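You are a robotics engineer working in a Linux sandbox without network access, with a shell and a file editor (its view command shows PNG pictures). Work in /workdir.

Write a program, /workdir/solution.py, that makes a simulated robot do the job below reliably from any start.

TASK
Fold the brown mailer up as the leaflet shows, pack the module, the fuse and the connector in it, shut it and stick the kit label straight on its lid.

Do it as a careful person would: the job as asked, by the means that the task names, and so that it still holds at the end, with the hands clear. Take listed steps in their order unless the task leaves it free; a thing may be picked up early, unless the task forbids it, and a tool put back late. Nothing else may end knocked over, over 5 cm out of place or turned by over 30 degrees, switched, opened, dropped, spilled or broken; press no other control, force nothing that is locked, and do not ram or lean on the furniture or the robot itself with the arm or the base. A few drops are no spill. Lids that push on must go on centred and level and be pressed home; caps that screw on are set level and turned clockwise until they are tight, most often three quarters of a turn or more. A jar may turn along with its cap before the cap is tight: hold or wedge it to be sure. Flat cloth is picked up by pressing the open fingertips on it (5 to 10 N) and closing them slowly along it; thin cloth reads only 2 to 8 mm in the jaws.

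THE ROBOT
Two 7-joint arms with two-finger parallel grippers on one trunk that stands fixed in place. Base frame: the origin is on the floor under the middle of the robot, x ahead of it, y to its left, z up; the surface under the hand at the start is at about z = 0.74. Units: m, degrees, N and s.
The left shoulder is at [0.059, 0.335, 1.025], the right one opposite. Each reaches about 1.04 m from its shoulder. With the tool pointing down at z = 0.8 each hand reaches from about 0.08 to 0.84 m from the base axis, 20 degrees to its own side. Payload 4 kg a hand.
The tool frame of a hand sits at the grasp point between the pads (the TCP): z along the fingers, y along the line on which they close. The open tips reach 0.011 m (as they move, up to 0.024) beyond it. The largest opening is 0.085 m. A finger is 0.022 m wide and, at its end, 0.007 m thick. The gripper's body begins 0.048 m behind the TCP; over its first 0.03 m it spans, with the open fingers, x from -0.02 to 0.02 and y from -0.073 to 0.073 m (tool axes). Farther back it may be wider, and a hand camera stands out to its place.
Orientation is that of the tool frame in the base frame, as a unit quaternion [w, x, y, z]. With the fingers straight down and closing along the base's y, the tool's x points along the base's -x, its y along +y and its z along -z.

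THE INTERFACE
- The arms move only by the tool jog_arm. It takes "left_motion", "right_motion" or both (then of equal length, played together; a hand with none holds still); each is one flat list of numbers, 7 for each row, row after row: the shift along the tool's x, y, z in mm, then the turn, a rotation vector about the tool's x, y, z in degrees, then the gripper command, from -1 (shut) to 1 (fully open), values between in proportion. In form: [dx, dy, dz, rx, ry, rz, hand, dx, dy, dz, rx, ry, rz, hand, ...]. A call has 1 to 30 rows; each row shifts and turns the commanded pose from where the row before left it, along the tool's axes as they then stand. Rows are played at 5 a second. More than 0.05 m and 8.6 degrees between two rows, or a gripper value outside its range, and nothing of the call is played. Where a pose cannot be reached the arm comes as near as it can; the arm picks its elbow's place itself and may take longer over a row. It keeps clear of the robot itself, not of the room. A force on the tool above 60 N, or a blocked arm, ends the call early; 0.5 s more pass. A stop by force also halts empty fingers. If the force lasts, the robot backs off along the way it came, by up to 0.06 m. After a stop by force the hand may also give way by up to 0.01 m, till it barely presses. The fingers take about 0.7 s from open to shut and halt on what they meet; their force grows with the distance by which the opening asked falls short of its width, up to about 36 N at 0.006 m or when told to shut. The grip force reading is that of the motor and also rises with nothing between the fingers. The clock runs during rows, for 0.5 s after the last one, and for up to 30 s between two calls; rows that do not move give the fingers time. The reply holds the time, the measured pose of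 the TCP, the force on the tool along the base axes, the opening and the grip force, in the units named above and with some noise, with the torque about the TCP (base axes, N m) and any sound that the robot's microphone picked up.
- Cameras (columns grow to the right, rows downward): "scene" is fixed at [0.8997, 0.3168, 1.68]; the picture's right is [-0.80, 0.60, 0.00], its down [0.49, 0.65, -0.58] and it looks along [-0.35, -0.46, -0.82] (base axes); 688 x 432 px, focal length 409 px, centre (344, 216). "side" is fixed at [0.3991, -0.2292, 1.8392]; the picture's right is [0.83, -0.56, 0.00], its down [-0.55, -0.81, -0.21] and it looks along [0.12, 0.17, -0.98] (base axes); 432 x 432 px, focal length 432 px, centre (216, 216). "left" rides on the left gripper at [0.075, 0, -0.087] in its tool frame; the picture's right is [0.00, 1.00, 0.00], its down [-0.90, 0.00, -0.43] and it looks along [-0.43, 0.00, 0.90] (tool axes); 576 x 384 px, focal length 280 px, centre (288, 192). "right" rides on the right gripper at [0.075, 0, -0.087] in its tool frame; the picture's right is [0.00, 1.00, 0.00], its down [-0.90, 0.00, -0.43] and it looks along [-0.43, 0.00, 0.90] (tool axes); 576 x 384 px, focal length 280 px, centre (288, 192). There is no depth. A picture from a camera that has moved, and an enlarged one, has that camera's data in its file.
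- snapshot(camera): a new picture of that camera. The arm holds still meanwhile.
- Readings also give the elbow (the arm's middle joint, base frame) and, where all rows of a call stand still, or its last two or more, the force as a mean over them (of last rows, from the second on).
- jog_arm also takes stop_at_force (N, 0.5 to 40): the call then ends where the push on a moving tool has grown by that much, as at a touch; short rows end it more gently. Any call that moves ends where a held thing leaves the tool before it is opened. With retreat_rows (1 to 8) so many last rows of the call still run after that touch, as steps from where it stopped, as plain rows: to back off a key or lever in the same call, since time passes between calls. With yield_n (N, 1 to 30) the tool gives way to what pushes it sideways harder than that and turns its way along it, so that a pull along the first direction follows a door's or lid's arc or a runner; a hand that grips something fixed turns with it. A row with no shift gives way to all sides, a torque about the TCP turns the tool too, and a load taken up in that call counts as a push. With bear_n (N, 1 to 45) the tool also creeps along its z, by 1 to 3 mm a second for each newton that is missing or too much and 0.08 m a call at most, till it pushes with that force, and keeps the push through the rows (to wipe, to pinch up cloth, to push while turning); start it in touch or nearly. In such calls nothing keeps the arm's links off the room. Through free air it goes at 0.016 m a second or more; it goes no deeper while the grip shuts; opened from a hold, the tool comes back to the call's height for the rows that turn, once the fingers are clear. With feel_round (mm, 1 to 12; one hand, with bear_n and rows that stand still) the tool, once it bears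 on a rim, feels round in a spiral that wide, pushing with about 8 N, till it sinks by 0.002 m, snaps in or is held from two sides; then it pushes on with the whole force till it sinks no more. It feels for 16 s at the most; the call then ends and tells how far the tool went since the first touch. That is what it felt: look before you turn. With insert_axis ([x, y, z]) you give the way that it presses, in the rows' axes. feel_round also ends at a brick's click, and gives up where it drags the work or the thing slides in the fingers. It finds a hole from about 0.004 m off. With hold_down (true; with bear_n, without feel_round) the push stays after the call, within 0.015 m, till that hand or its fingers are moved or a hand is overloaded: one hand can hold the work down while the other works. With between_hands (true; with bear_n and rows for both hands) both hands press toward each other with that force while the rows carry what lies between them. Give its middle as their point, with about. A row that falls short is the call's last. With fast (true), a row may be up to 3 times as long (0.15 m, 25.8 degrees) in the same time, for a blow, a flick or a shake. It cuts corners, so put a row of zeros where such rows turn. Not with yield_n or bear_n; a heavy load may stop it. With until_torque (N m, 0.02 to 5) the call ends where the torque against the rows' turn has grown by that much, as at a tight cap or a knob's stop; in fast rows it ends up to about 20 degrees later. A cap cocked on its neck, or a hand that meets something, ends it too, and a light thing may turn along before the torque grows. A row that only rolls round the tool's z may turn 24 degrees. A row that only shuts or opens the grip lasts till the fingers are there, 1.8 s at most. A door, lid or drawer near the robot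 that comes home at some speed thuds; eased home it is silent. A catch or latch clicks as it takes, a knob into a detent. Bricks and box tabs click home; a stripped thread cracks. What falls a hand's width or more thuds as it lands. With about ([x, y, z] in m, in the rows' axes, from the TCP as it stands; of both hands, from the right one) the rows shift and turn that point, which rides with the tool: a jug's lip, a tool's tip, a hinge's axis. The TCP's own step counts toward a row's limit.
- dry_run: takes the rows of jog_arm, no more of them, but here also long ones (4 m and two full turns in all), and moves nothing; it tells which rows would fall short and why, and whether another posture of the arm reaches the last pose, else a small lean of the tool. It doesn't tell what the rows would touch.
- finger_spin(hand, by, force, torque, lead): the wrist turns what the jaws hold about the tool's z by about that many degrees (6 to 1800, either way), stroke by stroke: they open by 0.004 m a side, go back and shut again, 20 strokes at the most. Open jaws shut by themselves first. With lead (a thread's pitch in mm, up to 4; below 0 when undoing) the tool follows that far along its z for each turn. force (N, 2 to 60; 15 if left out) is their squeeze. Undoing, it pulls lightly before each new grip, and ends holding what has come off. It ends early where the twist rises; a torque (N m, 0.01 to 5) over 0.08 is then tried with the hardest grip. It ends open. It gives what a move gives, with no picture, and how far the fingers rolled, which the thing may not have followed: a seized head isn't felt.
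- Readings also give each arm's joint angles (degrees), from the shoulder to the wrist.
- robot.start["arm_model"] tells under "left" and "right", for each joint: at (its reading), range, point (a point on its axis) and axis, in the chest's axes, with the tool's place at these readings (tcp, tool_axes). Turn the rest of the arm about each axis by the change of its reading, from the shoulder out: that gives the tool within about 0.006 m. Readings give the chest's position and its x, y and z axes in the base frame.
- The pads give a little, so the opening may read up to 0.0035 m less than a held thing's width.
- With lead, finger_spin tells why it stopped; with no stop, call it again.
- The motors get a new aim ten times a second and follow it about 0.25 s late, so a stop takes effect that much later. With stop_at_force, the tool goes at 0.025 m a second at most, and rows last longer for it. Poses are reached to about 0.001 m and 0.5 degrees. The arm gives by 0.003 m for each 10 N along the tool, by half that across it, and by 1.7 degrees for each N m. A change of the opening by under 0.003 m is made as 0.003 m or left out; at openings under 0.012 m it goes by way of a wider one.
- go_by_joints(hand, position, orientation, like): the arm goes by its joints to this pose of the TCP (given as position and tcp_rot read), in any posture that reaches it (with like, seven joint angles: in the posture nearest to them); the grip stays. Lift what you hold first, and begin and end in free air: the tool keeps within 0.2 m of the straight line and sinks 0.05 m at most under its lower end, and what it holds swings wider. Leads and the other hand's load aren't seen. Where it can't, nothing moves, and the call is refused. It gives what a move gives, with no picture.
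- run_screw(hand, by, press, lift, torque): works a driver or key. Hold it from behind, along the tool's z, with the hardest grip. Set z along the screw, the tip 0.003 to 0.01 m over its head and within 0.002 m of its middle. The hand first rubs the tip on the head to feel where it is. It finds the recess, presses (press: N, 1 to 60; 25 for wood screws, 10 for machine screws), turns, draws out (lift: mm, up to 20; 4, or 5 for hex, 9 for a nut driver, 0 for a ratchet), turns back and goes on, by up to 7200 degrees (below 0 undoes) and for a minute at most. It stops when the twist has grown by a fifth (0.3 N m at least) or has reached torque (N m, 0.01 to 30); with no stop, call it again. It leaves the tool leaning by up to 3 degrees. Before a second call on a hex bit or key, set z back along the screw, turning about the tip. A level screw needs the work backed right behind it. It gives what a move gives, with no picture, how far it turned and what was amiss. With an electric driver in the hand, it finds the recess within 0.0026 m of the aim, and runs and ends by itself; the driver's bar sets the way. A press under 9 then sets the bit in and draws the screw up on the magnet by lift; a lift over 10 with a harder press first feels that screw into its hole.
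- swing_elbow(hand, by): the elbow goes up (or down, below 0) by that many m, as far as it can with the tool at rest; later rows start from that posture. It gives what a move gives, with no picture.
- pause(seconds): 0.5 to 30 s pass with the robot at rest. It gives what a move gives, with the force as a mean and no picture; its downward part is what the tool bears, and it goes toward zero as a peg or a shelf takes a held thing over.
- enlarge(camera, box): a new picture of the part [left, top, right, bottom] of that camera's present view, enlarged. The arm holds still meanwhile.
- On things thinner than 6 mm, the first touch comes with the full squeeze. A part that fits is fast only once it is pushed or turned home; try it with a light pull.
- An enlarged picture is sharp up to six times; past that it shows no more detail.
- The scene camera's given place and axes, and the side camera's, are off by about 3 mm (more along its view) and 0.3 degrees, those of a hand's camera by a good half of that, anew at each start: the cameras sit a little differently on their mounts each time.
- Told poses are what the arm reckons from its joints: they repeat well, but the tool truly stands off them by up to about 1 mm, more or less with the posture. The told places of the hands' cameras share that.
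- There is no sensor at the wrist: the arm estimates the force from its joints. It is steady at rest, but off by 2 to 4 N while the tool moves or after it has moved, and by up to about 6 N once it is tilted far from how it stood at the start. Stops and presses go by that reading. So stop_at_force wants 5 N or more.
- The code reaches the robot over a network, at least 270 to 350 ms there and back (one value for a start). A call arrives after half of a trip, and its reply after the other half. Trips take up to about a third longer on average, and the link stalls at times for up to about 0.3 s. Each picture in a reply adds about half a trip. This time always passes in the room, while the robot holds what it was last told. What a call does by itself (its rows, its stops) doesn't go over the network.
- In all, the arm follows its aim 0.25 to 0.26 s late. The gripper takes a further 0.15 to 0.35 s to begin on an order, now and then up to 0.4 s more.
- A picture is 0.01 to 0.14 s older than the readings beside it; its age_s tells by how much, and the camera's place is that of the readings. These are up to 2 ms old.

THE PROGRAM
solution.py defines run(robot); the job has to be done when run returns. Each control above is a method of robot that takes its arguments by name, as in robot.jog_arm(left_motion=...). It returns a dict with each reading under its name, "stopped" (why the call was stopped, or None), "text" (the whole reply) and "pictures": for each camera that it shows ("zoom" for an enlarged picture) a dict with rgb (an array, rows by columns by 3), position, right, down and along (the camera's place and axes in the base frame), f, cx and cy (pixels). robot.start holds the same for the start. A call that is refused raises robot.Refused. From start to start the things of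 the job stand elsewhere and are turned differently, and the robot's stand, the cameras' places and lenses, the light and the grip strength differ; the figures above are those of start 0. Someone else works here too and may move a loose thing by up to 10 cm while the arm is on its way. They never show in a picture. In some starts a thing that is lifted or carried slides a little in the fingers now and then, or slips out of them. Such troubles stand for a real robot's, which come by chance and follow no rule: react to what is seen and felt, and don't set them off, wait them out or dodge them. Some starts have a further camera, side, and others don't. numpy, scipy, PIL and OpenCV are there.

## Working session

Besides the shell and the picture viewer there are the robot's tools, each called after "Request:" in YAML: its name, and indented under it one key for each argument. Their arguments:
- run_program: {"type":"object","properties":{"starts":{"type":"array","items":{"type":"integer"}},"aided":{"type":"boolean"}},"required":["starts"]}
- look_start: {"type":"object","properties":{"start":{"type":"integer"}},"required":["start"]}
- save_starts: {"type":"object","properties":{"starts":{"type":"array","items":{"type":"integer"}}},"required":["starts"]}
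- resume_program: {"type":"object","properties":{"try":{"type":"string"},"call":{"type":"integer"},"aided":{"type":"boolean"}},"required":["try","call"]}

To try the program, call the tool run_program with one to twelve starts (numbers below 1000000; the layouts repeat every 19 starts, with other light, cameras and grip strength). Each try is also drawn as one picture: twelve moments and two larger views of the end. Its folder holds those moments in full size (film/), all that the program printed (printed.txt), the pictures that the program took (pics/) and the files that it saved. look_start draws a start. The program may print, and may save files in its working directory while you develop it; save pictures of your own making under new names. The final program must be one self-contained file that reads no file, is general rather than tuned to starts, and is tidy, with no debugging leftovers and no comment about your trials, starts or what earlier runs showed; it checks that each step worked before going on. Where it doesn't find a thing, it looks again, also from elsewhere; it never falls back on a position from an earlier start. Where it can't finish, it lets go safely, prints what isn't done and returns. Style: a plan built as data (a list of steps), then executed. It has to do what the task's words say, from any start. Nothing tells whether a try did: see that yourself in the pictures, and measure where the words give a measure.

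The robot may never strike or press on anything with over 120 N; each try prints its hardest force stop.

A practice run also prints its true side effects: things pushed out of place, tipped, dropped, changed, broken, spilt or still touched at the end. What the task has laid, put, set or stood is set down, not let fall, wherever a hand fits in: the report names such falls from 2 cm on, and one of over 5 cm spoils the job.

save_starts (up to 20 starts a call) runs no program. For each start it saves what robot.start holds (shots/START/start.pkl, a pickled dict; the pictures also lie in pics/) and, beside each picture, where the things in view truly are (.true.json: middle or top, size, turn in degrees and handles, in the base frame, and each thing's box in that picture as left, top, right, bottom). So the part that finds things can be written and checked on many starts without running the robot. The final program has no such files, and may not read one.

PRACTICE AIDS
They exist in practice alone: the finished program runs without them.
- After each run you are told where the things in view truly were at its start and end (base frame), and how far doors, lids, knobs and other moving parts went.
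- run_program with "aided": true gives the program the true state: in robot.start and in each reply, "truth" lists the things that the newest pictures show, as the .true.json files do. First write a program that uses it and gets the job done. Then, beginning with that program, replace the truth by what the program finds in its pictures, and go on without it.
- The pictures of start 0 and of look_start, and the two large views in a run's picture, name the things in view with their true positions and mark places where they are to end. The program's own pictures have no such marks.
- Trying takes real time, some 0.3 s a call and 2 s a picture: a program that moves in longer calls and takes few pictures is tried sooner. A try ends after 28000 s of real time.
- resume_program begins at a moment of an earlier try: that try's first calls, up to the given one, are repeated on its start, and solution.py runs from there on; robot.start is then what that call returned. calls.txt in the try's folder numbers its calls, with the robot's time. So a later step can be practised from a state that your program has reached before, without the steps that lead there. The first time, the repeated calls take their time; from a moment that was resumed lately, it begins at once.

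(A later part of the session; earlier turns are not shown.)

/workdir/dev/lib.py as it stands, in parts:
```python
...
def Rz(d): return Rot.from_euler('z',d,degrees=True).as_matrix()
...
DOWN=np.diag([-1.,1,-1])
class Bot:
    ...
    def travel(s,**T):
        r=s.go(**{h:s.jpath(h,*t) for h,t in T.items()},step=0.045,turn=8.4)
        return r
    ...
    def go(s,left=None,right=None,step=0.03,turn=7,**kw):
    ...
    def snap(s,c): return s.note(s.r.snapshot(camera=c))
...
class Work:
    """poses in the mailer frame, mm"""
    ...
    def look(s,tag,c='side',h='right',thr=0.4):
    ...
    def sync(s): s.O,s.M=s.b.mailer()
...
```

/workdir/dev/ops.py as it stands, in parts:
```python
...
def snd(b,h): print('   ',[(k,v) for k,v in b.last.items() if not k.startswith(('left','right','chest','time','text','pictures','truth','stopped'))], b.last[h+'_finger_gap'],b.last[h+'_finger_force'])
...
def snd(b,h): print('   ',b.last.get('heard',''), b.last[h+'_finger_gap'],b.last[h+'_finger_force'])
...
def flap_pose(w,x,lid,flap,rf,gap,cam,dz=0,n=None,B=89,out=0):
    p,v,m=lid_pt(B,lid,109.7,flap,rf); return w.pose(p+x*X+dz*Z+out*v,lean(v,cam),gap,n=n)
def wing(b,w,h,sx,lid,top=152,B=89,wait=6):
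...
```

```bash
cd /workdir; cat dev/ops.py; cat solution.py
```

```text
from lib import *
TH=[0,14,30,49,69,89,126,180]; SP=[0,14,20,27,34,39,45,50]
def lid_chain(th):
    """the flap's end and the lid's slope when the back wall is raised by that end"""
    s=np.interp(th,TH,SP); l=np.interp(0.8*s,SP,TH); f=0.27*s
    a=np.array([th,th+l,th+l+f]); L=np.array([58,109.7,50.1])
    return np.array([56.5+L@cosd(a),1.5+L@sind(a)]),a
def wall_push(P,sy,th,r,lam,x=0,n=None):
    """shut fingers, camera outward, the upper tip corner on the wall's outer face"""
    up=np.array([0,sy*sind(lam),cosd(lam)]); R=lean(up,[0,sy,0])
    v=np.array([0,sy*cosd(th),sind(th)]); m=np.array([0,sy*sind(th),-cosd(th)])
    return P(np.array([x,sy*56.5,1.5])+r*v+5.5*m,R,0,off=[-7,0,20.1],n=n)
def lid_point(th,r):
    """(y, z) of the point r along back wall, lid and flap, and the slopes, with the load at r"""
    s=np.interp(th,TH,SP); l=np.interp(0.8*s*max(0,r-58)/r,SP,TH); f=0.9*s*max(0,r-167.7)/r
    a=np.array([th,th+l,th+l+f]); L=np.clip(r-np.array([0,58,167.7]),0,[58,109.7,51])
    return np.array([56.5+L@cosd(a),1.5+L@sind(a)]),a
def kick_back(b,w,top=33,sx=-1,stops=()):
    P=w.pose
    G=lambda x,y,z,t=5,n=None:P([sx*x,y,z],lean([sx*sind(t),0,cosd(t)],[0,1,0]),50,[sx,0,0],n)
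    b.travel(right=G(83,238,120))
    b.go(right=[G(83,238,10),G(81,238,-0.5,n=3),G(74.7-5,238,-0.5,n=3)])
    def kick(th):
        (y,z),a=lid_point(th,181.5)
        return G(74.7-5-9*th/top,y,z-np.interp(th,[0,1,20],[2,1.5,3]),np.interp(th,[0,12],[5,15]))
    a0=0
    for a1 in tuple(stops)+(top,):
        b.go(right=[kick(a) for a in np.arange(a0,a1+.1,2)[1:]]); w.look(a1); a0=a1
    b.go(right=[kick(a) for a in np.linspace(top,22,8)[1:]]+[G(80,220,80,10,3),G(90,220,150)]); return angs(w.look('free'))
def raise_back(b,w,rest=14,l0=0,top=135,stops=()):
    P=w.pose
    def edge(th,e,lam,drop=0):
        s=np.interp(th,TH,SP); l=l0+0.62*min(th-rest,s); f=0.2*min(th-rest,s)
        a=np.array([th,th+l,th+l+f]); L=np.array([58,109.7,50.1]); y,z=56.5+L@cosd(a)+1.5*sind(a[2]),1.5+L@sind(a)-1.5*cosd(a[2])
        return P([0,y+drop,z],lean([0,sind(lam),cosd(lam)],[0,1,0]),0,off=[-11,0,24.1-e])
    b.go(right=[(lambda p:(p[0]+[0,0,0.1],)+p[1:])(edge(rest,30,20,15)),edge(rest,30,20,15),edge(rest,30,20,3)]); w.look('under')
    b.go(right=[edge(*t) for t in((rest+2,29,24),(rest+5,27,34),(rest+8,25,44),(rest+11,23,52),(rest+14,21,60),(max(rest+16,38),19,62),(max(rest+18,42),17,62))]); w.look('up')
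    def tip(th,r,lam):
        (y,z),a=lid_point(th,r); ph=a[0] if r<=58 else a[1] if r<167.7 else a[2]
        return P([0,y+5.5*sind(ph),z-5.5*cosd(ph)],lean([0,sind(lam),cosd(lam)],[0,1,0]),0,off=[-7,0,20.1])
    for t in((45,195,62),(47,160,60),(52,120,56),(58,85,50),(70,60,45),(80,48,42),(100,48,42),(120,48,50),(top,48,55)):
        if t[0]>100: seq=[tip(a,48,t[2]) for a in np.linspace(last,t[0],4)[1:]]
        else: seq=[tip(*t)]
        b.go(right=seq,step=0.012); w.look(t); last=t[0]
    b.snap('scene')
    b.go(right=[tip(a,48,45) for a in np.linspace(top,70,8)[1:]]); w.look('free')
Z=np.array([0,0,1.]); X=np.array([1,0,0.]); Y=np.array([0,1,0.])
def tilt(d,a,cam): return lean(d*sind(a)+Z*cosd(a),cam)
def up(t,dz): return (t[0]+[0,0,dz/1000],)+tuple(t[1:3])
def hold(b,w,h,tip,d,a,cam,force=40,high=260):
    R=tilt(d,a,cam); low=3+ (4.5*sind(a) if abs(cam@d)<0.5 else 9*sind(a))
    G=lambda z,n=None:w.pose([tip[0],tip[1],z],R,n=n)
    b.travel(**{h:G(high)}); b.go(**{h:[G(low+12),G(low+2,3),G(low-10,4)]}); press(b,h,force); w.look('hold')
def press(b,h,force):
    f=b.last[h+'_force'][2]; e=(b.meas(h)[0]-b.cmd[h][0])[2]*1000
    b.go(**{h:[up(b.cmd[h]+(None,),-np.clip(e*(force/max(f,5)-1),-10,16))+(4,)]})
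def chain(r0,L,ang):
    a=np.cumsum(ang); return r0+np.dot(L,cosd(a)),1.5+np.dot(L,sind(a)),a[-1]
def lift_end(b,w,h,d,lat,r0,L,share,top,pre,cam,gap=50,stops=(),wait=3,high=260):
    def G(r,z,t=5,n=None): return w.pose(d*r+lat+Z*z,tilt(d,t,cam),gap,d,n)
    e=r0+sum(L)
    b.travel(**{h:G(e+8,high)})
    b.go(**{h:[G(e+8,10),G(e+5,-0.7,n=3),G(e-pre[0],-0.7,n=3)]}); w.look('edge')
    def at(th):
        r,z,a=chain(r0,L,np.array(share)*th); k=th/top
        return G(r+1.5*sind(a)-np.interp(k,np.linspace(0,1,len(pre)),pre),z-1.5*cosd(a)-0.7-p*sind(a)*0.7,5+5*k)
    a0=0
    for a1 in tuple(stops)+(top,):
        b.go(**{h:[at(a) for a in np.linspace(a0,a1,max(3,int((a1-a0)/top*14)))[1:]]}); w.look(a1); a0=a1
    b.r.pause(seconds=wait)
    r,z,a=chain(r0,L,np.array(share)*top*0.6)
    b.go(**{h:[at(a) for a in np.linspace(top,top*0.7,4)[1:]]+[G(r+15,z-4,15),G(r+30,z+60,15)]}); return angs(w.look('free'))
def stick(w,d,lat,r,z,ph,lam,n=None):
    """upper tip corner touches the outer face of a panel of slope ph at (r,z)"""
    return w.pose(d*(r+5.5*sind(ph))+lat+Z*(z-5.5*cosd(ph)),tilt(d,lam,d),0,off=[-7,0,20.1],n=n)
def fork(b,w,h,d,lat,r0,L,lift,pre,keys,cam,gap=50,high=260,wait=(3,3),stops=(),lean0=38,lat2=None):
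    """lift: hinge angles at the top of the friction lift; keys: (angles, depth, lean)"""
    lat=[lat]
    def G(r,z,t=7,n=None): return w.pose(d*r+lat[0]+Z*z,tilt(d,t,cam),gap,d,n)
    e=r0+sum(L); lift=np.array(lift,float)
    b.travel(**{h:G(e+8,high)})
    b.go(**{h:[G(e+8,10),G(e+5,-1,n=3),G(e-pre[0],-1,n=4)]}); w.look('edge')
    def at(k,p=None):
        r,z,a=chain(r0,L,lift*k); p=np.interp(k,np.linspace(0,1,len(pre)),pre) if p is None else p
        return G(r+1.5*sind(a)-p*cosd(a),z-1.5*cosd(a)-1-0.4*max(p,0)*sind(a))
    for k0,k1 in zip((0,)+stops,stops+(1,)):
        b.go(**{h:[at(k) for k in np.linspace(k0,k1,max(3,int(15*(k1-k0))))[1:]]}); a=angs(w.look(f'lifted {k1}'))
    b.r.pause(seconds=wait[0])
    b.go(**{h:[at(0.8,pre[-1]*0.7),at(0.6,0),at(0.45,-6),G(e+8,4.5,lean0)]}); w.look('free')
    if lat2 is not None: lat[0]=lat2; b.go(**{h:[G(e+8,4.5,lean0)]})
    def on(ang,dep,lam):
        r,z,a=chain(r0,L,ang)
        r,z=r+1.5*sind(a),z-1.5*cosd(a); el=max(a,90-lam)
        return G(r-dep*cosd(el),max(4.5,z-dep*sind(el)),lam)
    K=[np.r_[k[0],k[1],k[2]] for k in keys]
    b.go(**{h:[on(K[0][:-2],*K[0][-2:])+(3,)]}); w.look('under')
    def seg(k0,k1):
        n=max(2,int(np.abs(k1-k0).max()/4)); return [on(k[:-2],*k[-2:]) for k in np.linspace(k0,k1,n+1)[1:]]
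    for k0,k1 in zip(K,K[1:]):
        b.go(**{h:seg(k0,k1)}); w.look(k1.tolist())
    b.r.pause(seconds=wait[1])
    return K,seg,G
def overfold(b,w,h,d,lat,r0,a0,top,r=48,lams=(42,55),wait=6,high=260):
    S=lambda a,out=0:stick(w,d,lat,r0+r*cosd(a)+out,1.5+r*sind(a),a,np.interp(a,[100,140],lams))
    return S
def shift(b,w,h,goal,yaw,wall=81,cam=-X):
    v=np.array([0,-cosd(wall),sind(wall)]); R=lean(v,cam); p=np.array([0,-56.5,1.5])+32*v
    G=lambda dz,gap,n=None:w.pose(p+Z*dz,R,gap,n=n)
    b.travel(**{h:G(230,30)}); b.go(**{h:[G(40,30),G(0,30),G(0,30,1),G(0,0,6)]}); w.look('pinched'); print(b.last[h+'_finger_gap'])
    O,M=w.O,w.M; y0=np.degrees(np.arctan2(M[1,0],M[0,0])); d=(yaw-y0+180)%360-180; way=[]
    for t in np.linspace(0,1,max(5,int(abs(d)/5)))[1:]:
        w.O,w.M=O+(np.r_[goal,0.74]-O)*t,Rz(y0+d*t); way.append(G(0.5,0))
    b.go(**{h:way}); b.go(**{h:[G(0,30,5),G(230,30)]}); w.look('shifted'); w.sync()
def tip_on(w,P,nu,R,n=None):
    """shut fingers touch point P of a face; nu points from the fingers into the face"""
    x,y,z=nu@R; hh=7*abs(x)+6.3*abs(y)+4*np.hypot(x,z)
    return w.pose(P-nu*hh,R,0,off=[0,0,20.1],n=n)
def ear(b,w,h,sx,sy,wall=81,top=155,a=38,r=30,first=True,wait=6):
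    from kin import ear_frame
    R=tilt(sx*X,45,-Y)
    def at(e,out=0):
        H,u,v,m=ear_frame(sx,sy,wall,e); return tip_on(w,H+a*u+r*v-(1.5+out)*m,m,R)
    H,u,v,m=ear_frame(sx,sy,wall,0); o=lambda t,dx,dz=0:(t[0]+w.M@np.array([sx*dx,0,dz])/1000,)+t[1:]
    if first: b.travel(**{h:o(at(0,8),60,220)})
    b.go(**{h:[o(at(0,8),50,10),at(0,8)]})
    for e0,e1 in((0,45),(45,100),(100,top)):
        b.go(**{h:[at(e) for e in np.linspace(e0,e1,7)]}); w.look(f'ear {e1}')
    b.r.pause(seconds=wait)
    b.go(**{h:[at(e) for e in np.linspace(top,85,7)]+[o(at(85),60,10)]}); w.look('free')
def straddle(w,d,lat,cam):
    def S(ang,r,lam,gap=None,out=0,n=None):
        x,z,a=chain(90.8,[58.1,6.8,r],ang); x,z=x+(1.5+out)*sind(a),z-(1.5+out)*cosd(a)
        if gap is None: gap=(92.8-x)/cosd(lam)
        return w.pose(d*x+lat+Z*z,tilt(d,lam,cam),gap,-d,n)
    return S
def scoop(b,w,h,d,lat,r0,L,rise,pre,cam,gap=40,high=260,lean1=45,verbose=True):
    """friction lift by `rise` mm, then roll the pad under the edge"""
    def G(r,z,t=7,n=None): return w.pose(d*r+lat+Z*z,tilt(d,t,cam),gap,d,n)
    e=r0+sum(L); e1=r0+np.sqrt(sum(L)**2-rise**2)
    b.travel(**{h:G(e+8,high)})
    b.go(**{h:[G(e+8,10),G(e+5,-1,n=3),G(e-pre,-1,n=4)]})
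    if verbose: w.look('edge')
    b.go(**{h:[G(e-pre,0,n=2),G(e1-pre,rise,n=6)]})
    if verbose: w.look('lifted')
    b.go(**{h:[G(e1-pre,rise,t) for t in np.linspace(7,lean1,8)[1:]]})
    if verbose: w.look('rolled')
    b.go(**{h:[G(e1-pre-10,rise,lean1,4)]}); w.look('under')
    def on(ang,dep,lam):
        r,z,a=chain(r0,L,ang)
        r,z=r+1.5*sind(a),z-1.5*cosd(a); el=max(a,90-lam)
        return G(r-dep*cosd(el),max(4.5,z-dep*sind(el)),lam)
    def seg(k0,k1):
        k0,k1=np.r_[k0[0],k0[1],k0[2]],np.r_[k1[0],k1[1],k1[2]]
        n=max(2,int(np.abs(k1-k0).max()/4)); return [on(k[:-2],*k[-2:]) for k in np.linspace(k0,k1,n+1)[1:]]
    return seg,G
def side_lift(b,w,h,sx,sy=-1,top=32,pre=7,gap=70,high=100,stops=()):
    """friction lift by the inner wall's side edge"""
    def G(r,y,z,t=7,n=None): return w.pose([sx*r,sy*y,z],tilt(sy*Y,t,sx*X),gap,sy*Y,n)
    r=100; y=51.6
    b.travel(**{h:G(90.8+r,y+8,high)})
    b.go(**{h:[G(90.8+r,y+8,10),G(90.8+r,y+5,-1,n=3),G(90.8+r,y-pre,-1,n=4)]}); w.look('edge')
    def at(a,p=pre): return G(90.8+r*cosd(a),y-p,r*sind(a)-1,7+5*a/top)
    for k0,k1 in zip((0,)+stops,stops+(top,)):
        b.go(**{h:[at(k) for k in np.arange(k0,k1+.1,2)[1:]]}); w.look(f'lifted {k1}')
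    b.r.pause(seconds=3)
    b.go(**{h:[at(top*.8),at(top*.6),at(top*.5,0),at(top*.5,-12),up(at(top*.5,-12),60)]}); w.look('free')
def pinch(b,w,h,x,wall,cam,to=88,down=8,high=230):
    def G(a,dz,gap,n=None):
        v=np.array([0,-cosd(a),sind(a)]); return w.pose(np.array([x,-56.5,1.5+dz])+24*v,lean(v,cam),gap,n=n)
    b.travel(**{h:G(wall,high,30)}); b.go(**{h:[G(wall,50,30),G(wall,0,30),G(wall,0,30,1),G(wall,0,0,6)]})
    b.go(**{h:[G(to,0,0,3),G(to,-down,0,3)]}); w.look('pinched'); print(b.last[h+'_finger_gap'])
    return lambda dz,gap=0,n=None,a=to:G(a,dz,gap,n)
def ear2(b,w,h,sx,sy,wall=81,top=155,a=42,r=18,first=True,wait=6,az=0):
    from kin import ear_frame
    R=Rz(-sx*az)@tilt(sx*X,45,-Y)
    def at(e,out=0):
        H,u,v,m=ear_frame(sx,sy,wall,e); return tip_on(w,H+a*u+r*v-(1.5+out)*m,m,R)
    H,u,v,m=ear_frame(sx,sy,wall,0); o=lambda t,dx,dz=0:(t[0]+w.M@np.array([sx*dx,0,dz])/1000,)+t[1:]
    if first: b.travel(**{h:o(at(0,12),60,220)})
    b.go(**{h:[o(at(0,12),50,10),at(0,12)]})
    for e0,e1 in((0,45),(45,100),(100,top)):
        b.go(**{h:[at(e) for e in np.linspace(e0,e1,7)]}); w.look(f'ear {e1}')
    b.r.pause(seconds=wait)
    b.go(**{h:[at(e) for e in np.linspace(top,85,7)]+[o(at(85),60,10)]}); w.look('free')
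def side_fork(w,sx,lat,gap=40):
    def G(r,z,t=7,n=None): return w.pose(sx*X*r+Z*z+lat*Y,tilt(sx*X,t,-Y),gap,sx*X,n)
    def on(ang,dep,lam):
        r,z,a=chain(90.8,[58.1,6.8,54.8],ang)
        r,z=r+1.5*sind(a),z-1.5*cosd(a); el=max(a,90-lam)
        return G(r-dep*cosd(el),max(4.5,z-dep*sind(el)),lam)
    def seg(k0,k1):
        k0,k1=np.r_[k0[0],k0[1],k0[2]],np.r_[k1[0],k1[1],k1[2]]
        n=max(2,int(np.abs(k1-k0).max()/4)); return [on(k[:-2],*k[-2:]) for k in np.linspace(k0,k1,n+1)[1:]]
    return G,on,seg
def wall_tip(w,d,lat,a,lam,cam,r=42,out=0,n=None):
    v=d*cosd(a)+Z*sind(a); nu=-d*sind(a)+Z*cosd(a)
    return tip_on(w,d*56.5+lat+1.5*Z+r*v-(1.5+out)*nu,nu,tilt(d,lam,cam),n)
def settle(b,h,pose,n=2,lim=14):
    """command past the arm's give till the measured place is the wanted one"""
    for i in range(n):
        e=pose[0]-b.meas(h)[0]; c=b.cmd[h][0]+e; o=c-pose[0]; o*=min(1,lim/1000/np.linalg.norm(o))
        b.go(**{h:[(pose[0]+o,pose[1],pose[2],3)]})
def withdraw(b,h,dist=130,dz=100):
    p,R=b.meas(h); b.go(**{h:[(p,R,None,3),(p+[0,0,0.002],R,None,2),(p-R[:,2]*dist/1000,R),(p-R[:,2]*dist/1000+[0,0,dz/1000],R)]})
def ear3(b,w,h,sx,sy,wall=88,top=155,a=42,r=20,first=True,wait=6,az=0,e0=-30):
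    from kin import ear_frame
    R=Rz(-sx*az)@tilt(sx*X,45,-Y)
    def at(e,out=0):
        H,u,v,m=ear_frame(sx,sy,wall,e); return tip_on(w,H+a*u+r*v-(1.5+out)*m,m,R)
    o=lambda t,dx,dz=0:(t[0]+w.M@np.array([sx*dx,0,dz])/1000,)+t[1:]
    if first: b.travel(**{h:o(at(e0,10),60,220)})
    b.go(**{h:[o(at(e0,10),50,10),at(e0,10)]})
    for e0,e1 in((e0,45),(45,100),(100,top)):
        b.go(**{h:[at(e) for e in np.linspace(e0,e1,8)]}); w.look(f'ear {e1}')
    b.r.pause(seconds=wait)
    b.go(**{h:[at(e) for e in np.linspace(top,80,7)]+[o(at(80),60,10)]}); w.look('free')
def snd(b,h): print('   ',[(k,v) for k,v in b.last.items() if not k.startswith(('left','right','chest','time','text','pictures','truth','stopped'))], b.last[h+'_finger_gap'],b.last[h+'_finger_force'])
def side_op(b,w,h,o,H,sx,lat=-6,first=True):
    G,on,seg=side_fork(w,sx,lat); d=sx*X
    b.travel(**{h:G(225,70,45)})
    b.go(**{o:[H(0,n=2),H(32,n=4)]}); w.look('lifted')
    keys=[((5,3,3),22,45),((25,7,7),27,40),((45,4,4),30,30),((75,4,4),33,15),((88,6,6),33,12),((90,45,10),33,12),((90,80,12),33,12),((90,100,12),33,12)]
    b.go(**{h:[G(222,5,45),on(*keys[0])+(4,)]}); w.look('under')
    b.go(**{o:[H(0,n=4),H(-10,n=2)]}); w.look('down'); w.sync()
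    b.go(**{h:sum([seg(k0,k1) for k0,k1 in zip(keys[:4],keys[1:5])],[])}); w.look('up')
    for k0,k1 in zip(keys[4:],keys[5:]):
        b.go(**{h:seg(k0,k1)}); w.look(k1)
    b.r.pause(seconds=4)
    b.go(**{h:seg(keys[-1],((85,55,5),33,12))+seg(((85,55,5),33,12),((45,45,0),30,15))}); 
    b.go(**{h:[up(b.cmd[h]+(None,),60)]}); w.look('free')
def roll_op(b,w,h,sx,lat=-6):
    d=sx*X; S=straddle(w,d,lat*Y,-Y)
    b.go(**{h:[S((52,52,12),30,40,60,50),S((52,52,12),30,40,60,8)]}); w.look('before')
    b.go(**{h:[S((a,58,15),30,40,60) for a in np.arange(50,91,5)]}); w.look('up')
    K=np.array([(90,58,15,30,40),(90,90,20,28,30),(90,95,45,28,18),(90,95,65,28,8),(90,90,80,30,2)],float)
    for k0,k1 in zip(K,K[1:]):
        b.go(**{h:[S(k[:3],k[3],k[4],n=2) for k in np.linspace(k0,k1,4)[1:]]}); w.look(k1.tolist()); snd(b,h)
    b.go(**{h:[S((90,90,90),34,0,7,n=6)]}); snd(b,h); w.look('pinch'); b.snap(h)
    b.go(**{h:[w.pose([sx*87.4,lat,27],tilt(X,0,-Y),30,n=5),w.pose([sx*87.4,lat,130],tilt(X,0,-Y),30)]}); snd(b,h); w.look('free'); b.snap(h)
def snd(b,h): print('   ',b.last.get('heard',''), b.last[h+'_finger_gap'],b.last[h+'_finger_force'])
def roll_op(b,w,h,sx,lat=-6):
    d=sx*X; S=straddle(w,d,lat*Y,-Y)
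    b.go(**{h:[S((52,52,12),30,40,60,50),S((52,52,12),30,40,60,8)]}); w.look('before')
    b.go(**{h:[S((a,58,15),30,40,60) for a in np.arange(50,91,5)]}); w.look('up')
    K=np.array([(90,58,15,30,40),(90,90,20,32,30),(90,95,45,44,12),(90,92,62,48,3),(90,85,80,47,0)],float)
    for k0,k1 in zip(K,K[1:]):
        b.go(**{h:[S(k[:3],k[3],k[4],n=2) for k in np.linspace(k0,k1,4)[1:]]}); w.look(k1.tolist()); snd(b,h)
    T=lambda z,gap,n=None:w.pose([sx*87.4,lat,z],tilt(X,0,-Y),gap,n=n)
    b.go(**{h:[T(13,6,6)]}); snd(b,h); w.look('pinch')
    b.go(**{h:[T(6,6,4)]}); snd(b,h); w.look('down')
    b.go(**{h:[T(10,30,5),T(90,30)]}); snd(b,h); w.look('free'); b.snap(h)
def press_top(b,w,h,sx,lat=-6):
    T=lambda z,n=None:w.pose([sx*85.5,lat,z],tilt(X,0,-Y),0,n=n)
    b.go(**{h:[T(90,5),T(66),T(56,4)]}); snd(b,h); w.look('top')
    b.go(**{h:[T(48,4)]}); snd(b,h); w.look('top')
    b.go(**{h:[T(66,3),T(120)]}); w.look('free')
def seat(b,w,h,sx,lat=-6):
    T=lambda z,gap,n=None:w.pose([sx*87.4,lat,z],tilt(X,0,-Y),gap,n=n,off=[0,0,24])
    for i in range(4):
        b.go(**{h:[T(7,26,4),T(7,0,1)]+[T(z,0,1) for z in (8,9,10,11,12,12)]}); snd(b,h); w.look('pinch')
        if b.last[h+'_finger_gap']<0.011: break
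    b.go(**{h:[T(0,0,6)]}); snd(b,h); w.look('down')
    b.go(**{h:[T(8,0,2),T(8,30,5),T(90,30)]}); snd(b,h); w.look('free'); b.snap(h)
def pack(b,w,h,name,x,lean_,y=2):
    t=b.truth[name]; c=np.array(t['centre']); L,W,H=np.array(t['size'])*1000
    a=np.array([cosd(t['yaw']),sind(t['yaw']),0]); sh=np.array([0.059,0.335 if h=='left' else -0.335,0])
    if a@(c-sh)<0: a=-a
    R=frame(-Z,a); zt=H-11
    G=lambda z,gap,n=None:(np.r_[c[:2],0.74+(z+tipz(gap/2))/1000],R,gap/42.5-1)+((n,) if n else ())
    b.travel(**{h:G(150,W+16)}); b.go(**{h:[G(30,W+16),G(zt,W+16,3)]}); b.go(**{h:[G(zt,W)[:2]+(-1,6)]}); snd(b,h)
    b.go(**{h:[G(150,W)[:2]+(-1,)]})
    R2=tilt(-np.sign(x or 1)*X,lean_,-Y); z=3+zt*cosd(lean_)+W/2*sind(lean_)
    Q=lambda z,gap,n=None:w.pose([x,y,z],R2,W)[:2]+(gap/42.5-1,)+((n,) if n else ())
    b.travel(**{h:Q(140,0)}); b.go(**{h:[Q(z+15,0),Q(z+1,0,3)]}); w.look('down')
    b.go(**{h:[Q(z+1,W+7,5),Q(140,W+7)]}); w.look('out'); print(w.M.T@(np.array(b.truth[name]['centre'])-w.O)*1000,b.truth[name]['yaw'],b.truth[name]['tilt'])
def lid_pt(B,lid,r,flap=None,rf=0):
    """(y,z) on the lid's middle plane"""
    a=B+lid; p=np.array([0,56.5+58*cosd(B),1.5+58*sind(B)])+r*np.array([0,cosd(a),sind(a)])
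    if flap is not None: a+=flap; p=p+rf*np.array([0,cosd(a),sind(a)])
    return p,np.array([0,cosd(a),sind(a)]),np.array([0,-sind(a),cosd(a)])
def flap_pose(w,x,lid,flap,rf,gap,cam,dz=0,n=None,B=89,out=0):
    p,v,m=lid_pt(B,lid,109.7,flap,rf); return w.pose(p+x*X+dz*Z+out*v,lean(v,cam),gap,n=n)
def wing(b,w,h,sx,lid,top=152,B=89,wait=6):
    R=tilt(sx*X,55,-Y); p,v,m=lid_pt(B,lid,66)
    def at(e,out=0):
        u=sx*X*cosd(e)+m*sind(e); n=-sx*X*sind(e)+m*cosd(e)
        return tip_on(w,p+sx*79.7*X+39*u-(1.5+out)*n,n,R)
    o=lambda t,dx,dz=0:(t[0]+w.M@np.array([sx*dx,0,dz])/1000,)+t[1:]
    b.travel(**{h:o(at(0,12),60,60)})
    b.go(**{h:[o(at(0,12),50,10),at(0,12)]})
    for e0,e1 in((0,45),(45,100),(100,top)):
        b.go(**{h:[at(e) for e in np.linspace(e0,e1,8)]}); w.look(f'wing {e1}')
    b.r.pause(seconds=wait)
    b.go(**{h:[at(e) for e in np.linspace(top,80,7)]+[o(at(80),70,10)]}); w.look('free')
import sys; sys.path.insert(0,'/workdir/dev')
from ops import *
def run(robot):
    b=Bot(robot)
    b.travel(right=(np.array([0.42,-0.3,1.05]),DOWN@Rz(180),1)); b.snap('scene')
    w=Work(b); P=w.pose; w.look('start')
    pack(b,w,'left','module',0,0); pack(b,w,'left','fuse',-53,14); pack(b,w,'left','connector',53,14); b.snap('left'); w.sync()
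    for h,o,sx in(('right','left',1),('left','right',-1)):
        b.travel(**{o:(np.array([0.42,sx*0.3,1.05]),DOWN@Rz(180),-1)})
        F=lambda out,gap,dz=0,n=None:flap_pose(w,-sx*25,-3,0,-10,gap,-sx*X,dz,n,out=out)
        b.travel(**{h:F(80,40)}); b.go(**{h:[F(0,40),F(0,40),F(0,0,n=6),F(0,0,-8,3)]}); w.look('lid held'); snd(b,h)
        wing(b,w,o,sx,-3)
        b.go(**{h:[F(0,0,n=2),F(0,30,n=5),F(80,30)]}); w.look('let go'); w.sync()
    b.snap('scene'); b.snap('left')
```

```bash
cd /workdir; cat runs/058_start12/calls.txt | tail -120 | cut -c1-150; cat runs/058_start12/printed.txt; cat dev/kin.py dev/geom.py
```

```text
203 435.8 s jog_arm
204 437.8 s jog_arm
205 438.1 s snapshot
206 442.0 s jog_arm
207 442.4 s snapshot
208 448.2 s jog_arm
209 451.0 s jog_arm
210 451.3 s snapshot
211 453.7 s jog_arm
212 454.0 s snapshot
213 456.2 s jog_arm
214 456.5 s snapshot
215 461.7 s jog_arm
216 462.0 s snapshot
217 464.8 s jog_arm
218 465.2 s snapshot
219 467.7 s jog_arm
220 468.1 s snapshot
221 470.1 s jog_arm
222 470.4 s snapshot
223 475.4 s pause
224 480.5 s jog_arm
225 481.9 s jog_arm
226 482.2 s snapshot
227 484.4 s jog_arm
228 484.8 s snapshot
229 487.6 s jog_arm
230 488.0 s snapshot
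231 490.1 s jog_arm
232 490.5 s snapshot
233 492.7 s jog_arm
234 493.0 s snapshot
235 495.2 s jog_arm
236 495.6 s snapshot
237 497.8 s jog_arm
238 498.1 s snapshot
239 502.8 s jog_arm
240 503.1 s snapshot
241 507.0 s jog_arm
242 507.4 s snapshot
243 509.5 s jog_arm
244 509.9 s snapshot
245 513.6 s jog_arm
246 514.0 s snapshot
247 514.5 s snapshot
248 518.1 s jog_arm
249 518.4 s snapshot
250 520.2 s jog_arm
251 520.6 s snapshot
252 522.7 s jog_arm
253 523.0 s snapshot
254 527.2 s jog_arm
255 527.6 s snapshot
256 531.4 s jog_arm
257 531.7 s snapshot
258 532.3 s snapshot
259 534.9 s jog_arm
260 537.1 s jog_arm
261 539.8 s jog_arm
262 541.6 s jog_arm
263 545.2 s jog_arm
264 547.4 s jog_arm
265 547.8 s snapshot
266 551.4 s jog_arm
267 551.7 s snapshot
268 554.6 s jog_arm
269 556.8 s jog_arm
270 559.3 s jog_arm
271 561.1 s jog_arm
272 564.0 s jog_arm
273 566.3 s jog_arm
274 566.8 s snapshot
275 570.2 s jog_arm
276 570.5 s snapshot
277 574.5 s jog_arm
278 576.7 s jog_arm
279 579.1 s jog_arm
280 581.1 s jog_arm
281 585.3 s jog_arm
282 587.6 s jog_arm
283 587.9 s snapshot
284 591.3 s jog_arm
285 591.6 s snapshot
286 592.1 s snapshot
287 594.7 s jog_arm
288 599.9 s jog_arm
289 604.3 s jog_arm
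290 604.6 s snapshot
291 608.8 s jog_arm
292 611.1 s jog_arm
293 613.6 s jog_arm
294 614.0 s snapshot
295 616.6 s jog_arm
296 616.9 s snapshot
297 619.7 s jog_arm
298 620.0 s snapshot
299 627.0 s pause
300 630.6 s jog_arm
301 631.0 s snapshot
302 634.9 s jog_arm
303 635.2 s snapshot
304 639.4 s jog_arm
305 646.3 s jog_arm
306 650.9 s jog_arm
307 651.3 s snapshot
308 655.1 s jog_arm
309 656.7 s jog_arm
310 659.2 s jog_arm
311 659.5 s snapshot
312 662.1 s jog_arm
313 662.5 s snapshot
314 665.1 s jog_arm
315 665.4 s snapshot
316 672.4 s pause
317 675.3 s jog_arm
318 675.6 s snapshot
319 679.1 s jog_arm
320 679.5 s snapshot
321 680.0 s snapshot
322 680.5 s snapshot
start l:F[1,1,0]e[1,0,-1] r:F[0,-3,0]e[-1,0,-2] TF=1 L=-4 RWT=94 ROW=90 RIW=86 RFE=90 FW=90 BW=89 at=(434,2,90,0)
     0.0422 22.1
down LIW=86 LOW=90 LWT=93 LBE=90
out
[ 1.  1. 12.] 180.0 0
     0.0218 21.4
down LFE=90
out
[-53.  -0.  13.] -180.0 0
     0.0281 21.6
down
out
[55.  1. 14.] 0.0 0
lid held l:F[-2,0,0]e[1,0,0] r:F[-3,1,15]e[-1,-1,5] TF=0 BW=90 at=(433,3,90,0)
     0.003 17.1
wing 45 l:F[2,3,1]e[2,0,-1] RwW=41 BW=91 at=(435,3,89,0)
wing 100 l:F[6,2,1]e[2,0,-1] RwW=95 L=-5
wing 152 l:F[1,-1,0]e[1,0,0] RwW=155
free RwW=92 BW=90
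let go r:F[0,-1,1]e[-2,0,-1] L=-4 at=(432,3,90,0)
lid held l:F[4,2,15]e[0,-1,6] at=(431,-27,90,0)
     0.003 17.1
wing 45 l:F[2,-3,12]e[-1,-4,5] r:F[-6,1,-1]e[-3,1,-2] LwW=5 TF=1 L=-6 BW=91 at=(445,-17,100,0)
wing 100 l:F[4,-6,12]e[1,-6,5] LwW=2 TF=3 L=-8 at=(459,0,111,1)
wing 152 BW=90 at=(460,3,112,0)
free l:F[1,0,12]e[0,-2,4] r:F[-2,-3,0]e[-1,0,-1] TF=2 LwW=1 RwW=91 L=-6 BW=89 at=(440,-27,91,0)
let go l:F[0,1,0]e[0,0,-1] TF=1 L=-4 at=(433,-26,91,0)
import numpy as np, pickle
from lib import *
st=pickle.load(open('/workdir/shots/0/start.pkl','rb'))
ARM={h:Arm(st,h) for h in('left','right')}
def postures(h,p,R,sw=np.radians(np.arange(-90,91,5))):
    """closed form: joint angles for each elbow swivel (0: elbow up)"""
    a=ARM[h]; S=a.pt[1]; 
    if not hasattr(a,'L'):
        a.L=(np.linalg.norm(a.pt[3]-a.pt[1]),np.linalg.norm(a.pt[5]-a.pt[3]),np.linalg.norm(a.p0-a.pt[5]))
    L1,L2,L3=a.L; z=R[:,2]; W=p-L3*z; d=W-S; D=np.linalg.norm(d); d=d/D
    if D>L1+L2-1e-3: return None
    c=(L1**2-L2**2+D*D)/(2*D); hh=np.sqrt(max(L1**2-c*c,1e-9))
    e1=unit(np.array([0,0,1.])-d*d[2]); e2=np.cross(d,e1)
    E=S+c*d+hh*(np.cos(sw)[:,None]*e1+np.sin(sw)[:,None]*e2)
    u=(E-S)/L1; f=(W-E)/L2
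    nrm=lambda v:v/np.linalg.norm(v,axis=-1,keepdims=True)
    a2=nrm(np.cross([0,0,1.],u)); a4=nrm(np.cross(u,f)); a6=nrm(np.cross(f,z))
    ang=lambda x,y,ax:np.degrees(np.arctan2((np.cross(x,y)*ax).sum(-1),(x*y).sum(-1)))
    q=np.c_[-np.degrees(np.arctan2(u[:,1],u[:,0])),np.degrees(np.arccos(u[:,2])),-ang(a2,a4,u),np.degrees(np.arccos((u*f).sum(1))),-ang(a4,a6,f),np.degrees(np.arccos(f@z)),ang(a6,-R[:,1]+0*a6,z)]
    return q,E
if __name__=='__main__':
    for h in('left','right'):
        p=np.array(st[h+'_position']);R=q2R(st[h+'_tcp_rot']); q,E=postures(h,p,R,np.radians(np.arange(-90,91,.5)))
        i=np.argmin(np.linalg.norm(E-st[h+'_elbow'],axis=1)); print(h,i/2-90,q[i],st[h+'_joint angles'],ARM[h].L,np.round(ARM[h].ax,2))
def ear_frame(sx,sy,w,e):
    v=np.array([0,sy*cosd(w),sind(w)]); n=np.array([0,-sy*sind(w),cosd(w)]); X=np.array([sx,0,0.])
    return np.array([sx*87.4,sy*56.5,1.5]),X*cosd(e)+n*sind(e),v,-X*sind(e)+n*cosd(e)
def ear_grip(sx,sy,w,e,s=45,cam=1,a=22,r=25):
    H,u,v,m=ear_frame(sx,sy,w,e)
    return H+a*u+r*v, lean(cosd(s)*u+sind(s)*v,cam*(sind(s)*u-cosd(s)*v))
def margin(h,poses,lim=(-45,45)):
    """best worst-case joint margin with the swivel free within lim (outward +), and j7 track"""
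    sg=-1 if h=='left' else 1; sw=sg*np.radians(np.arange(lim[0],lim[1]+1,5)+20); out=[]; j7=[]
    for p,R in poses:
        r=postures(h,p,R,sw)
        if r is None: return -99,None
        q,E=r; m=np.minimum(np.minimum(145-q[:,3],q[:,3]-15),np.minimum(117-q[:,5],175-np.abs(q[:,4])))
        i=np.argmax(np.minimum(m,25)-0.05*np.abs(np.degrees(sw)-sg*20)); out.append(m[i]); j7.append(q[i,6])
    j7=np.degrees(np.unwrap(np.radians(j7)))
    return min(out),(j7.min(),j7.max())
import numpy as np
HALF=[(0,-103),(7,-105.5),(10.8,-113.6),(87.3,-113.6),(87.3,-111.5),(114,-110),(139,-96),(139,-62.5),(135,-59.3),(87.3,-59.3),(90,-57),(148.5,-57.5),(148.5,-53.7),(210.5,-50.5),(210.5,-40),(213.5,-39),(213.5,-20),(210.5,-19),(210.5,19),(213.5,20),(213.5,39),(210.5,40),(210.5,50.5),(148.5,53.7),(148.5,57.5),(90,57),(87.3,59.3),(135,59.3),(139,62.5),(139,96),(114,110),(87.3,111.5),(87.3,114.3),(79.5,114.3),(79.5,116.5),(87,118),(97,123.5),(106,132),(116,144),(127.5,163),(127.5,200),(79.5,216),(79.5,223),(74.7,223),(74.7,252),(72.5,262),(68,268),(62,272.5),(52,274.3),(0,274.3)]
OUT=np.array(HALF+[(-x,y) for x,y in HALF[::-1][1:-1]],float)
```

View /workdir/start0/pics/000_scene.png

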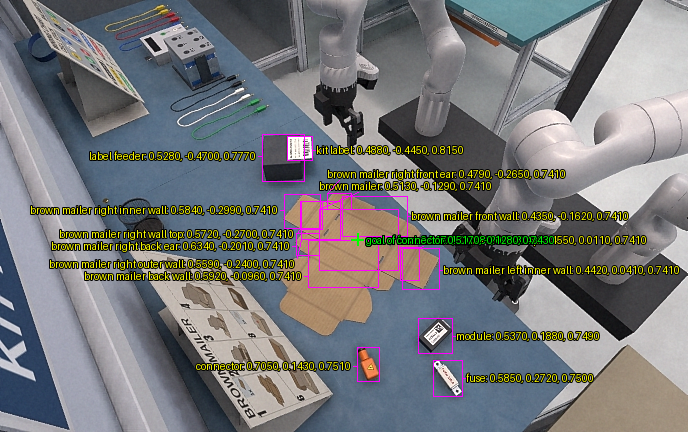

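View /workdir/tmp/lay.png

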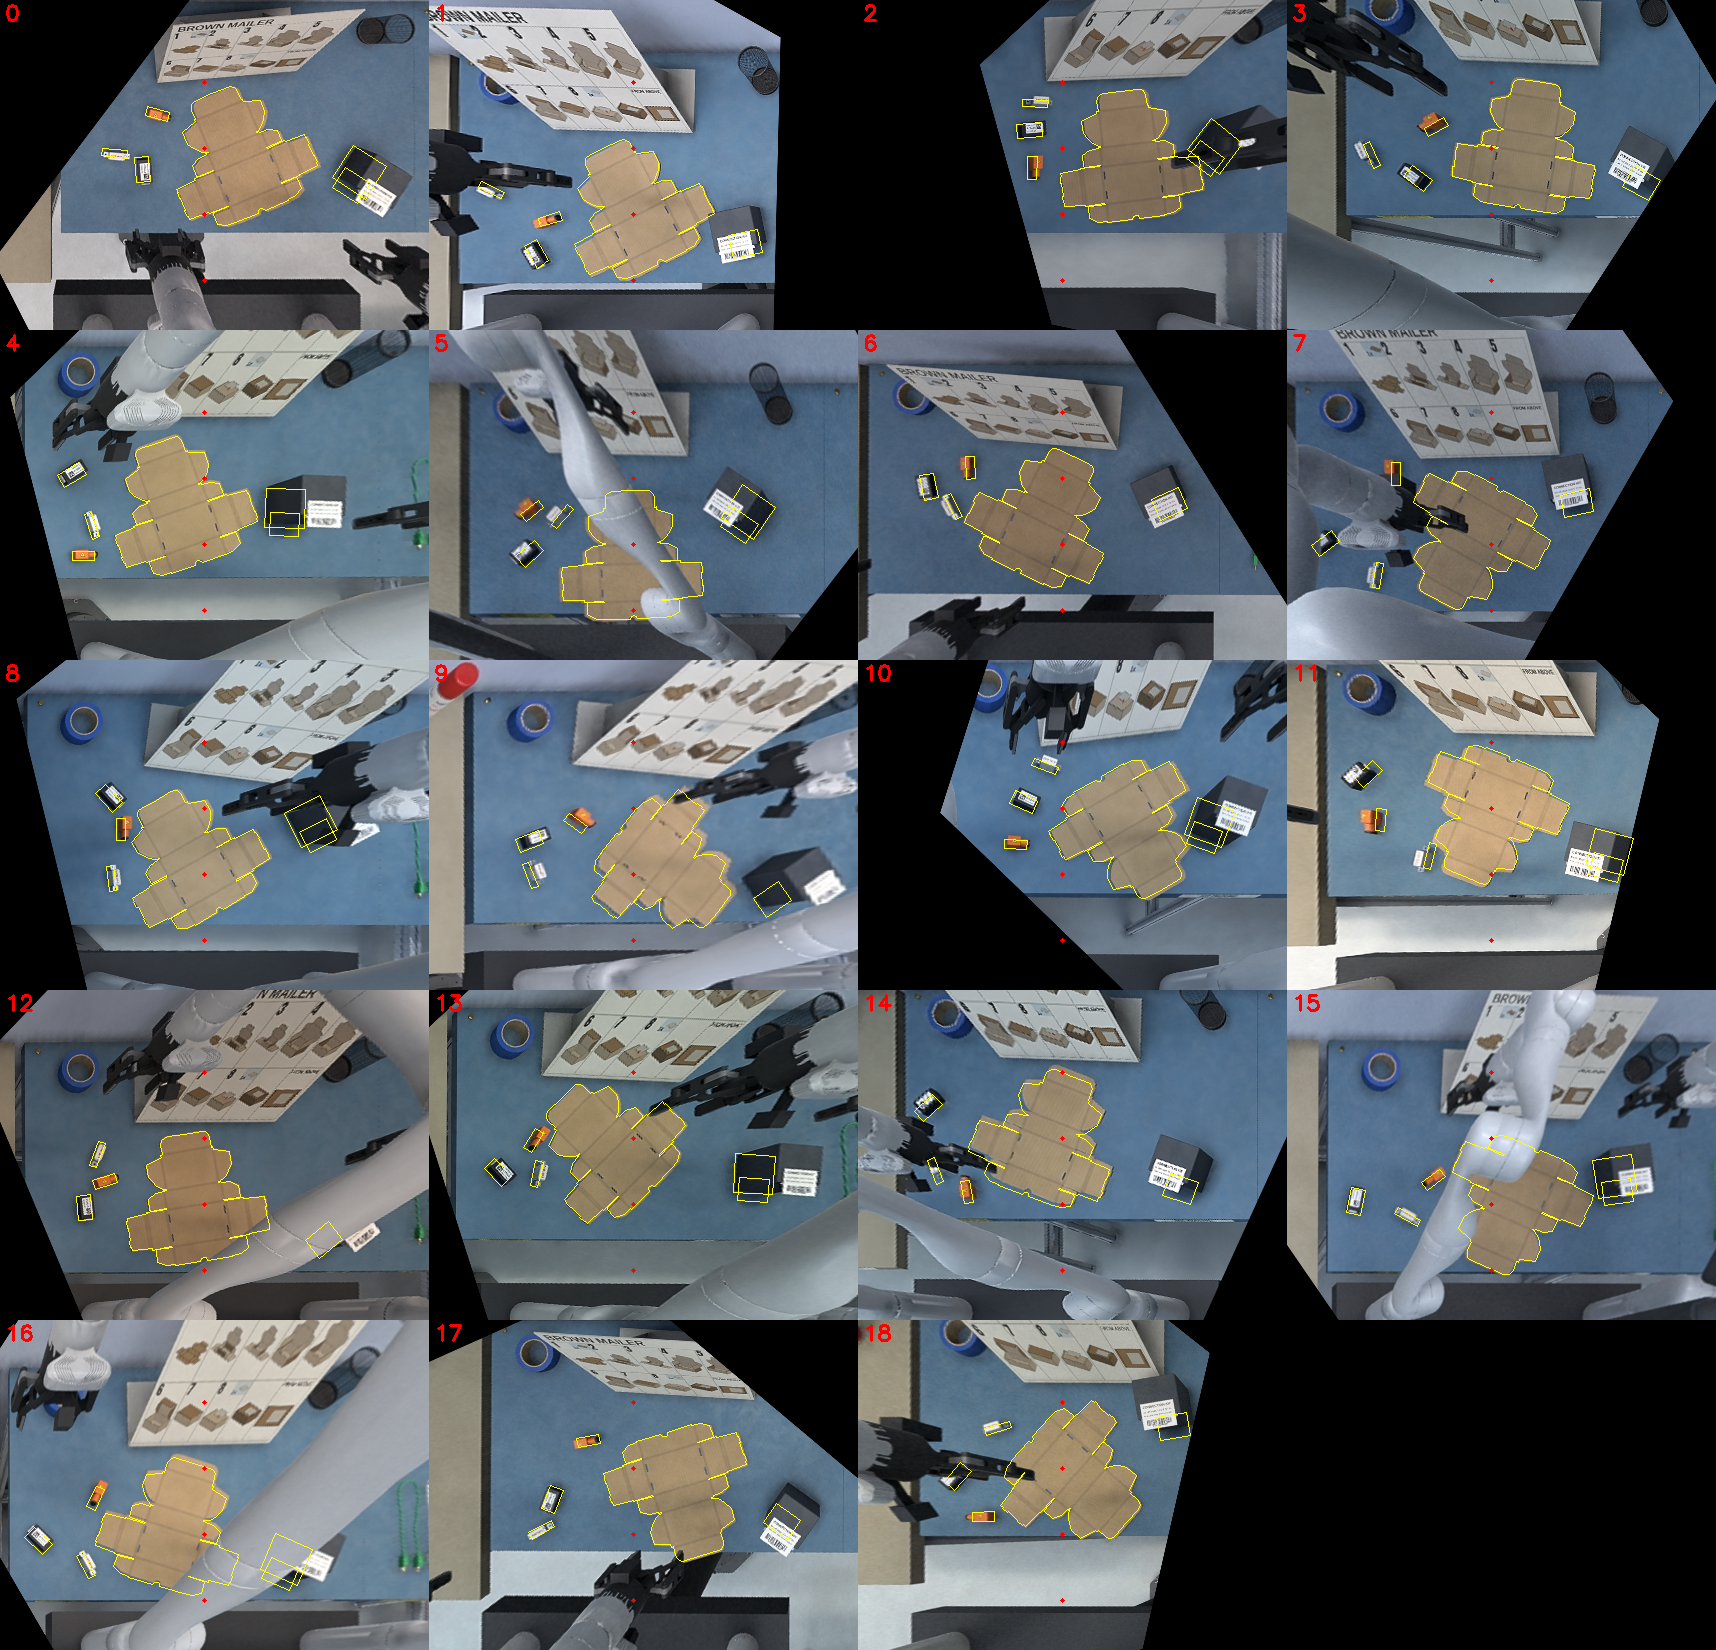

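```bash
cd /workdir; cat >> dev/ops.py <<'EOF'
def rise(b,h,z=1.06):
    p,R=b.cmd[h]; b.go(**{h:[(np.r_[p[:2],max(z,p[2])],R)]})
EOF
cat > solution.py <<'EOF'
import sys; sys.path.insert(0,'/workdir/dev')
from ops import *
def run(robot):
    b=Bot(robot)
    rise(b,'left'); rise(b,'right'); b.snap('scene')
    w=Work(b); P=w.pose; w.look('start')
    h,o,sx='left','right',-1
    b.travel(**{o:(np.array([0.42,sx*0.3,1.05]),DOWN@Rz(180),-1)}); w.look('r away')
    F=lambda out,gap,dz=0,n=None:flap_pose(w,-sx*25,-3,0,-10,gap,-sx*X,dz,n,out=out)
    b.travel(**{h:F(120,40)}); w.look('above'); w.sync()
    b.go(**{h:[F(0,40),F(0,40),F(0,0,n=6),F(0,0,-8,3)]}); w.look('lid held'); snd(b,h)
    wing(b,w,o,sx,-3)
    b.go(**{h:[F(0,0,n=2),F(0,16,n=5),F(22,16,n=3),F(22,0,n=6)]}); w.look('regrip'); b.snap('scene')
    G=lambda lid,fl,gap=0,out=0,n=None:flap_pose(w,25,lid,fl,12,gap,X,0,n,out=out)
    for l0,f0,l1,f1 in((-3,0,-6,20),(-6,20,-12,45),(-12,45,-15,72)):
        b.go(**{h:[G(l,f) for l,f in np.linspace((l0,f0),(l1,f1),6)[1:]]}); w.look(f1)
    robot.pause(seconds=5); b.snap('scene')
    b.go(**{h:[G(l,f) for l,f in np.linspace((-15,72),(-5,44),6)[1:]]+[G(-5,44,24,n=5),G(-5,44,24,70)]}); w.look('free'); b.snap('scene')
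EOF
```

```text
(no output)
```

Request:
resume_program:
  try: "058_start12"
  call: 302
  aided: true

```text
start 12: the program ran to its end; ended at 706 s after 35 calls; force stops 0; side effects: none; picture: runs/059_start12/film.png
truly, at the start (base frame, m): brown mailer middle [0.342, 0.019, 0.741], turned -81.0 degrees; module middle [0.39, 0.364, 0.749], turned -174.0 degrees; brown mailer inside top [0.346, 0.02, 0.743], turned -81.0 degrees; fuse middle [0.551, 0.325, 0.75], turned 159.0 degrees; connector middle [0.47, 0.302, 0.751], turned -73.0 degrees; kit label middle [0.293, -0.362, 0.815], turned -51.0 degrees; brown mailer right outer wall middle [0.361, -0.099, 0.741], turned to -0.0 degrees (shut 90.0, open 0.0); brown mailer right back ear middle [0.443, -0.078, 0.741], turned to 0.0 degrees (shut 90.0, open 0.0); brown mailer back wall middle [0.427, 0.033, 0.741], turned to -0.0 degrees (shut 90.0, open 0.0); brown mailer right wall top middle [0.366, -0.131, 0.741], turned to 0.0 degrees (shut 90.0, open 0.0); brown mailer right front ear middle [0.277, -0.105, 0.741], turned to -0.0 degrees (shut 90.0, open 0.0); brown mailer front wall middle [0.258, 0.006, 0.741], turned to 0.0 degrees (shut 90.0, open 0.0); brown mailer right inner wall middle [0.371, -0.162, 0.741], turned to 0.0 degrees (shut 90.0, open 0.0); masking tape middle [0.797, 0.385, 0.752], turned -82.0 degrees; brown mailer right lid wing middle [0.526, -0.053, 0.741], turned to 0.0 degrees (shut 90.0, open 0.0); brown mailer lid middle [0.509, 0.046, 0.741], turned to -0.0 degrees (shut 90.0, open 0.0)
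truly, at the end (base frame, m): brown mailer middle [0.382, 0.005, 0.741], turned 90.0 degrees; module middle [0.386, 0.005, 0.752], turned -180.0 degrees; brown mailer inside top [0.378, 0.005, 0.743], turned 90.0 degrees; fuse middle [0.386, -0.048, 0.753], turned -180.0 degrees; connector middle [0.385, 0.06, 0.754], turned 0.0 degrees; kit label middle [0.293, -0.362, 0.815], turned -51.0 degrees; brown mailer tuck flap middle [0.339, 0.005, 0.933], turned to 16.9 degrees (shut 90.0, open 0.0); brown mailer left lid wing middle [0.35, -0.074, 0.855], turned to 91.7 degrees (shut 90.0, open 0.0); brown mailer left wall top middle [0.382, -0.083, 0.799], turned to 93.3 degrees (shut 90.0, open 0.0); brown mailer left outer wall middle [0.382, -0.086, 0.771], turned to 89.5 degrees (shut 90.0, open 0.0); brown mailer left inner wall middle [0.382, -0.079, 0.771], turned to 85.9 degrees (shut 90.0, open 0.0); brown mailer right lid wing middle [0.35, 0.084, 0.855], turned to 91.7 degrees (shut 90.0, open 0.0); brown mailer lid middle [0.328, 0.005, 0.854], turned to 0.9 degrees (shut 90.0, open 0.0); label feeder middle [0.331, -0.332, 0.777], turned -51.0 degrees; brown mailer right wall top middle [0.382, 0.093, 0.799], turned to 93.6 degrees (shut 90.0, open 0.0); brown mailer front wall middle [0.438, 0.005, 0.77], turned to 90.3 degrees (shut 90.0, open 0.0)
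truly, parts that move: brown mailer right outer wall turns from 90 (shut) to 0 (open) degrees: -0 at the start, -0 to 89.5 on the way, 89.5 at the end; brown mailer right back ear turns from 90 (shut) to 0 (open) degrees: 0 at the start, 0 to 0 on the way, 0 at the end; brown mailer back wall turns from 90 (shut) to 0 (open) degrees: -0 at the start, -0 to 90.8 on the way, 90.8 at the end; brown mailer right wall top turns from 90 (shut) to 0 (open) degrees: 0 at the start, 0 to 93.6 on the way, 93.6 at the end; brown mailer right front ear turns from 90 (shut) to 0 (open) degrees: -0 at the start, -0 to 89.5 on the way, 89.5 at the end; brown mailer front wall turns from 90 (shut) to 0 (open) degrees: 0 at the start, 0 to 90.5 on the way, 90.3 at the end; brown mailer right inner wall turns from 90 (shut) to 0 (open) degrees: 0 at the start, 0 to 85.7 on the way, 85.7 at the end; brown mailer right lid wing turns from 90 (shut) to 0 (open) degrees: 0 at the start, -0.2 to 155.9 on the way, 91.7 at the end
start l:F[1,0,1]e[0,0,-1] r:F[-1,-1,1]e[-2,0,-2] L=-4 RwW=92 LWT=93 RWT=94 BW=90 LIW=86 LOW=90 ROW=90 at=(432,3,90,0)
r away RIW=86 RFE=90
above
lid held l:F[3,1,13]e[0,-1,5] at=(431,3,90,0)
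     0.003 17.0
wing 45 LwW=39 BW=91 at=(432,4,91,0)
wing 100 r:F[-5,-2,-1]e[-2,0,-2] LwW=94 L=-5 FW=90
wing 152 r:F[-2,-3,1]e[-2,0,-1] LwW=155
free LwW=92 at=(432,3,91,0)
regrip l:F[0,0,1]e[0,0,-1] L=-4 BW=90 at=(431,4,91,0)
20 TF=9 L=3 at=(412,4,90,0)
45 TF=14 L=15 BW=91 at=(375,5,90,1)
72 TF=34 L=19 at=(360,4,90,1)
free TF=17 L=1 at=(382,5,90,0)
```

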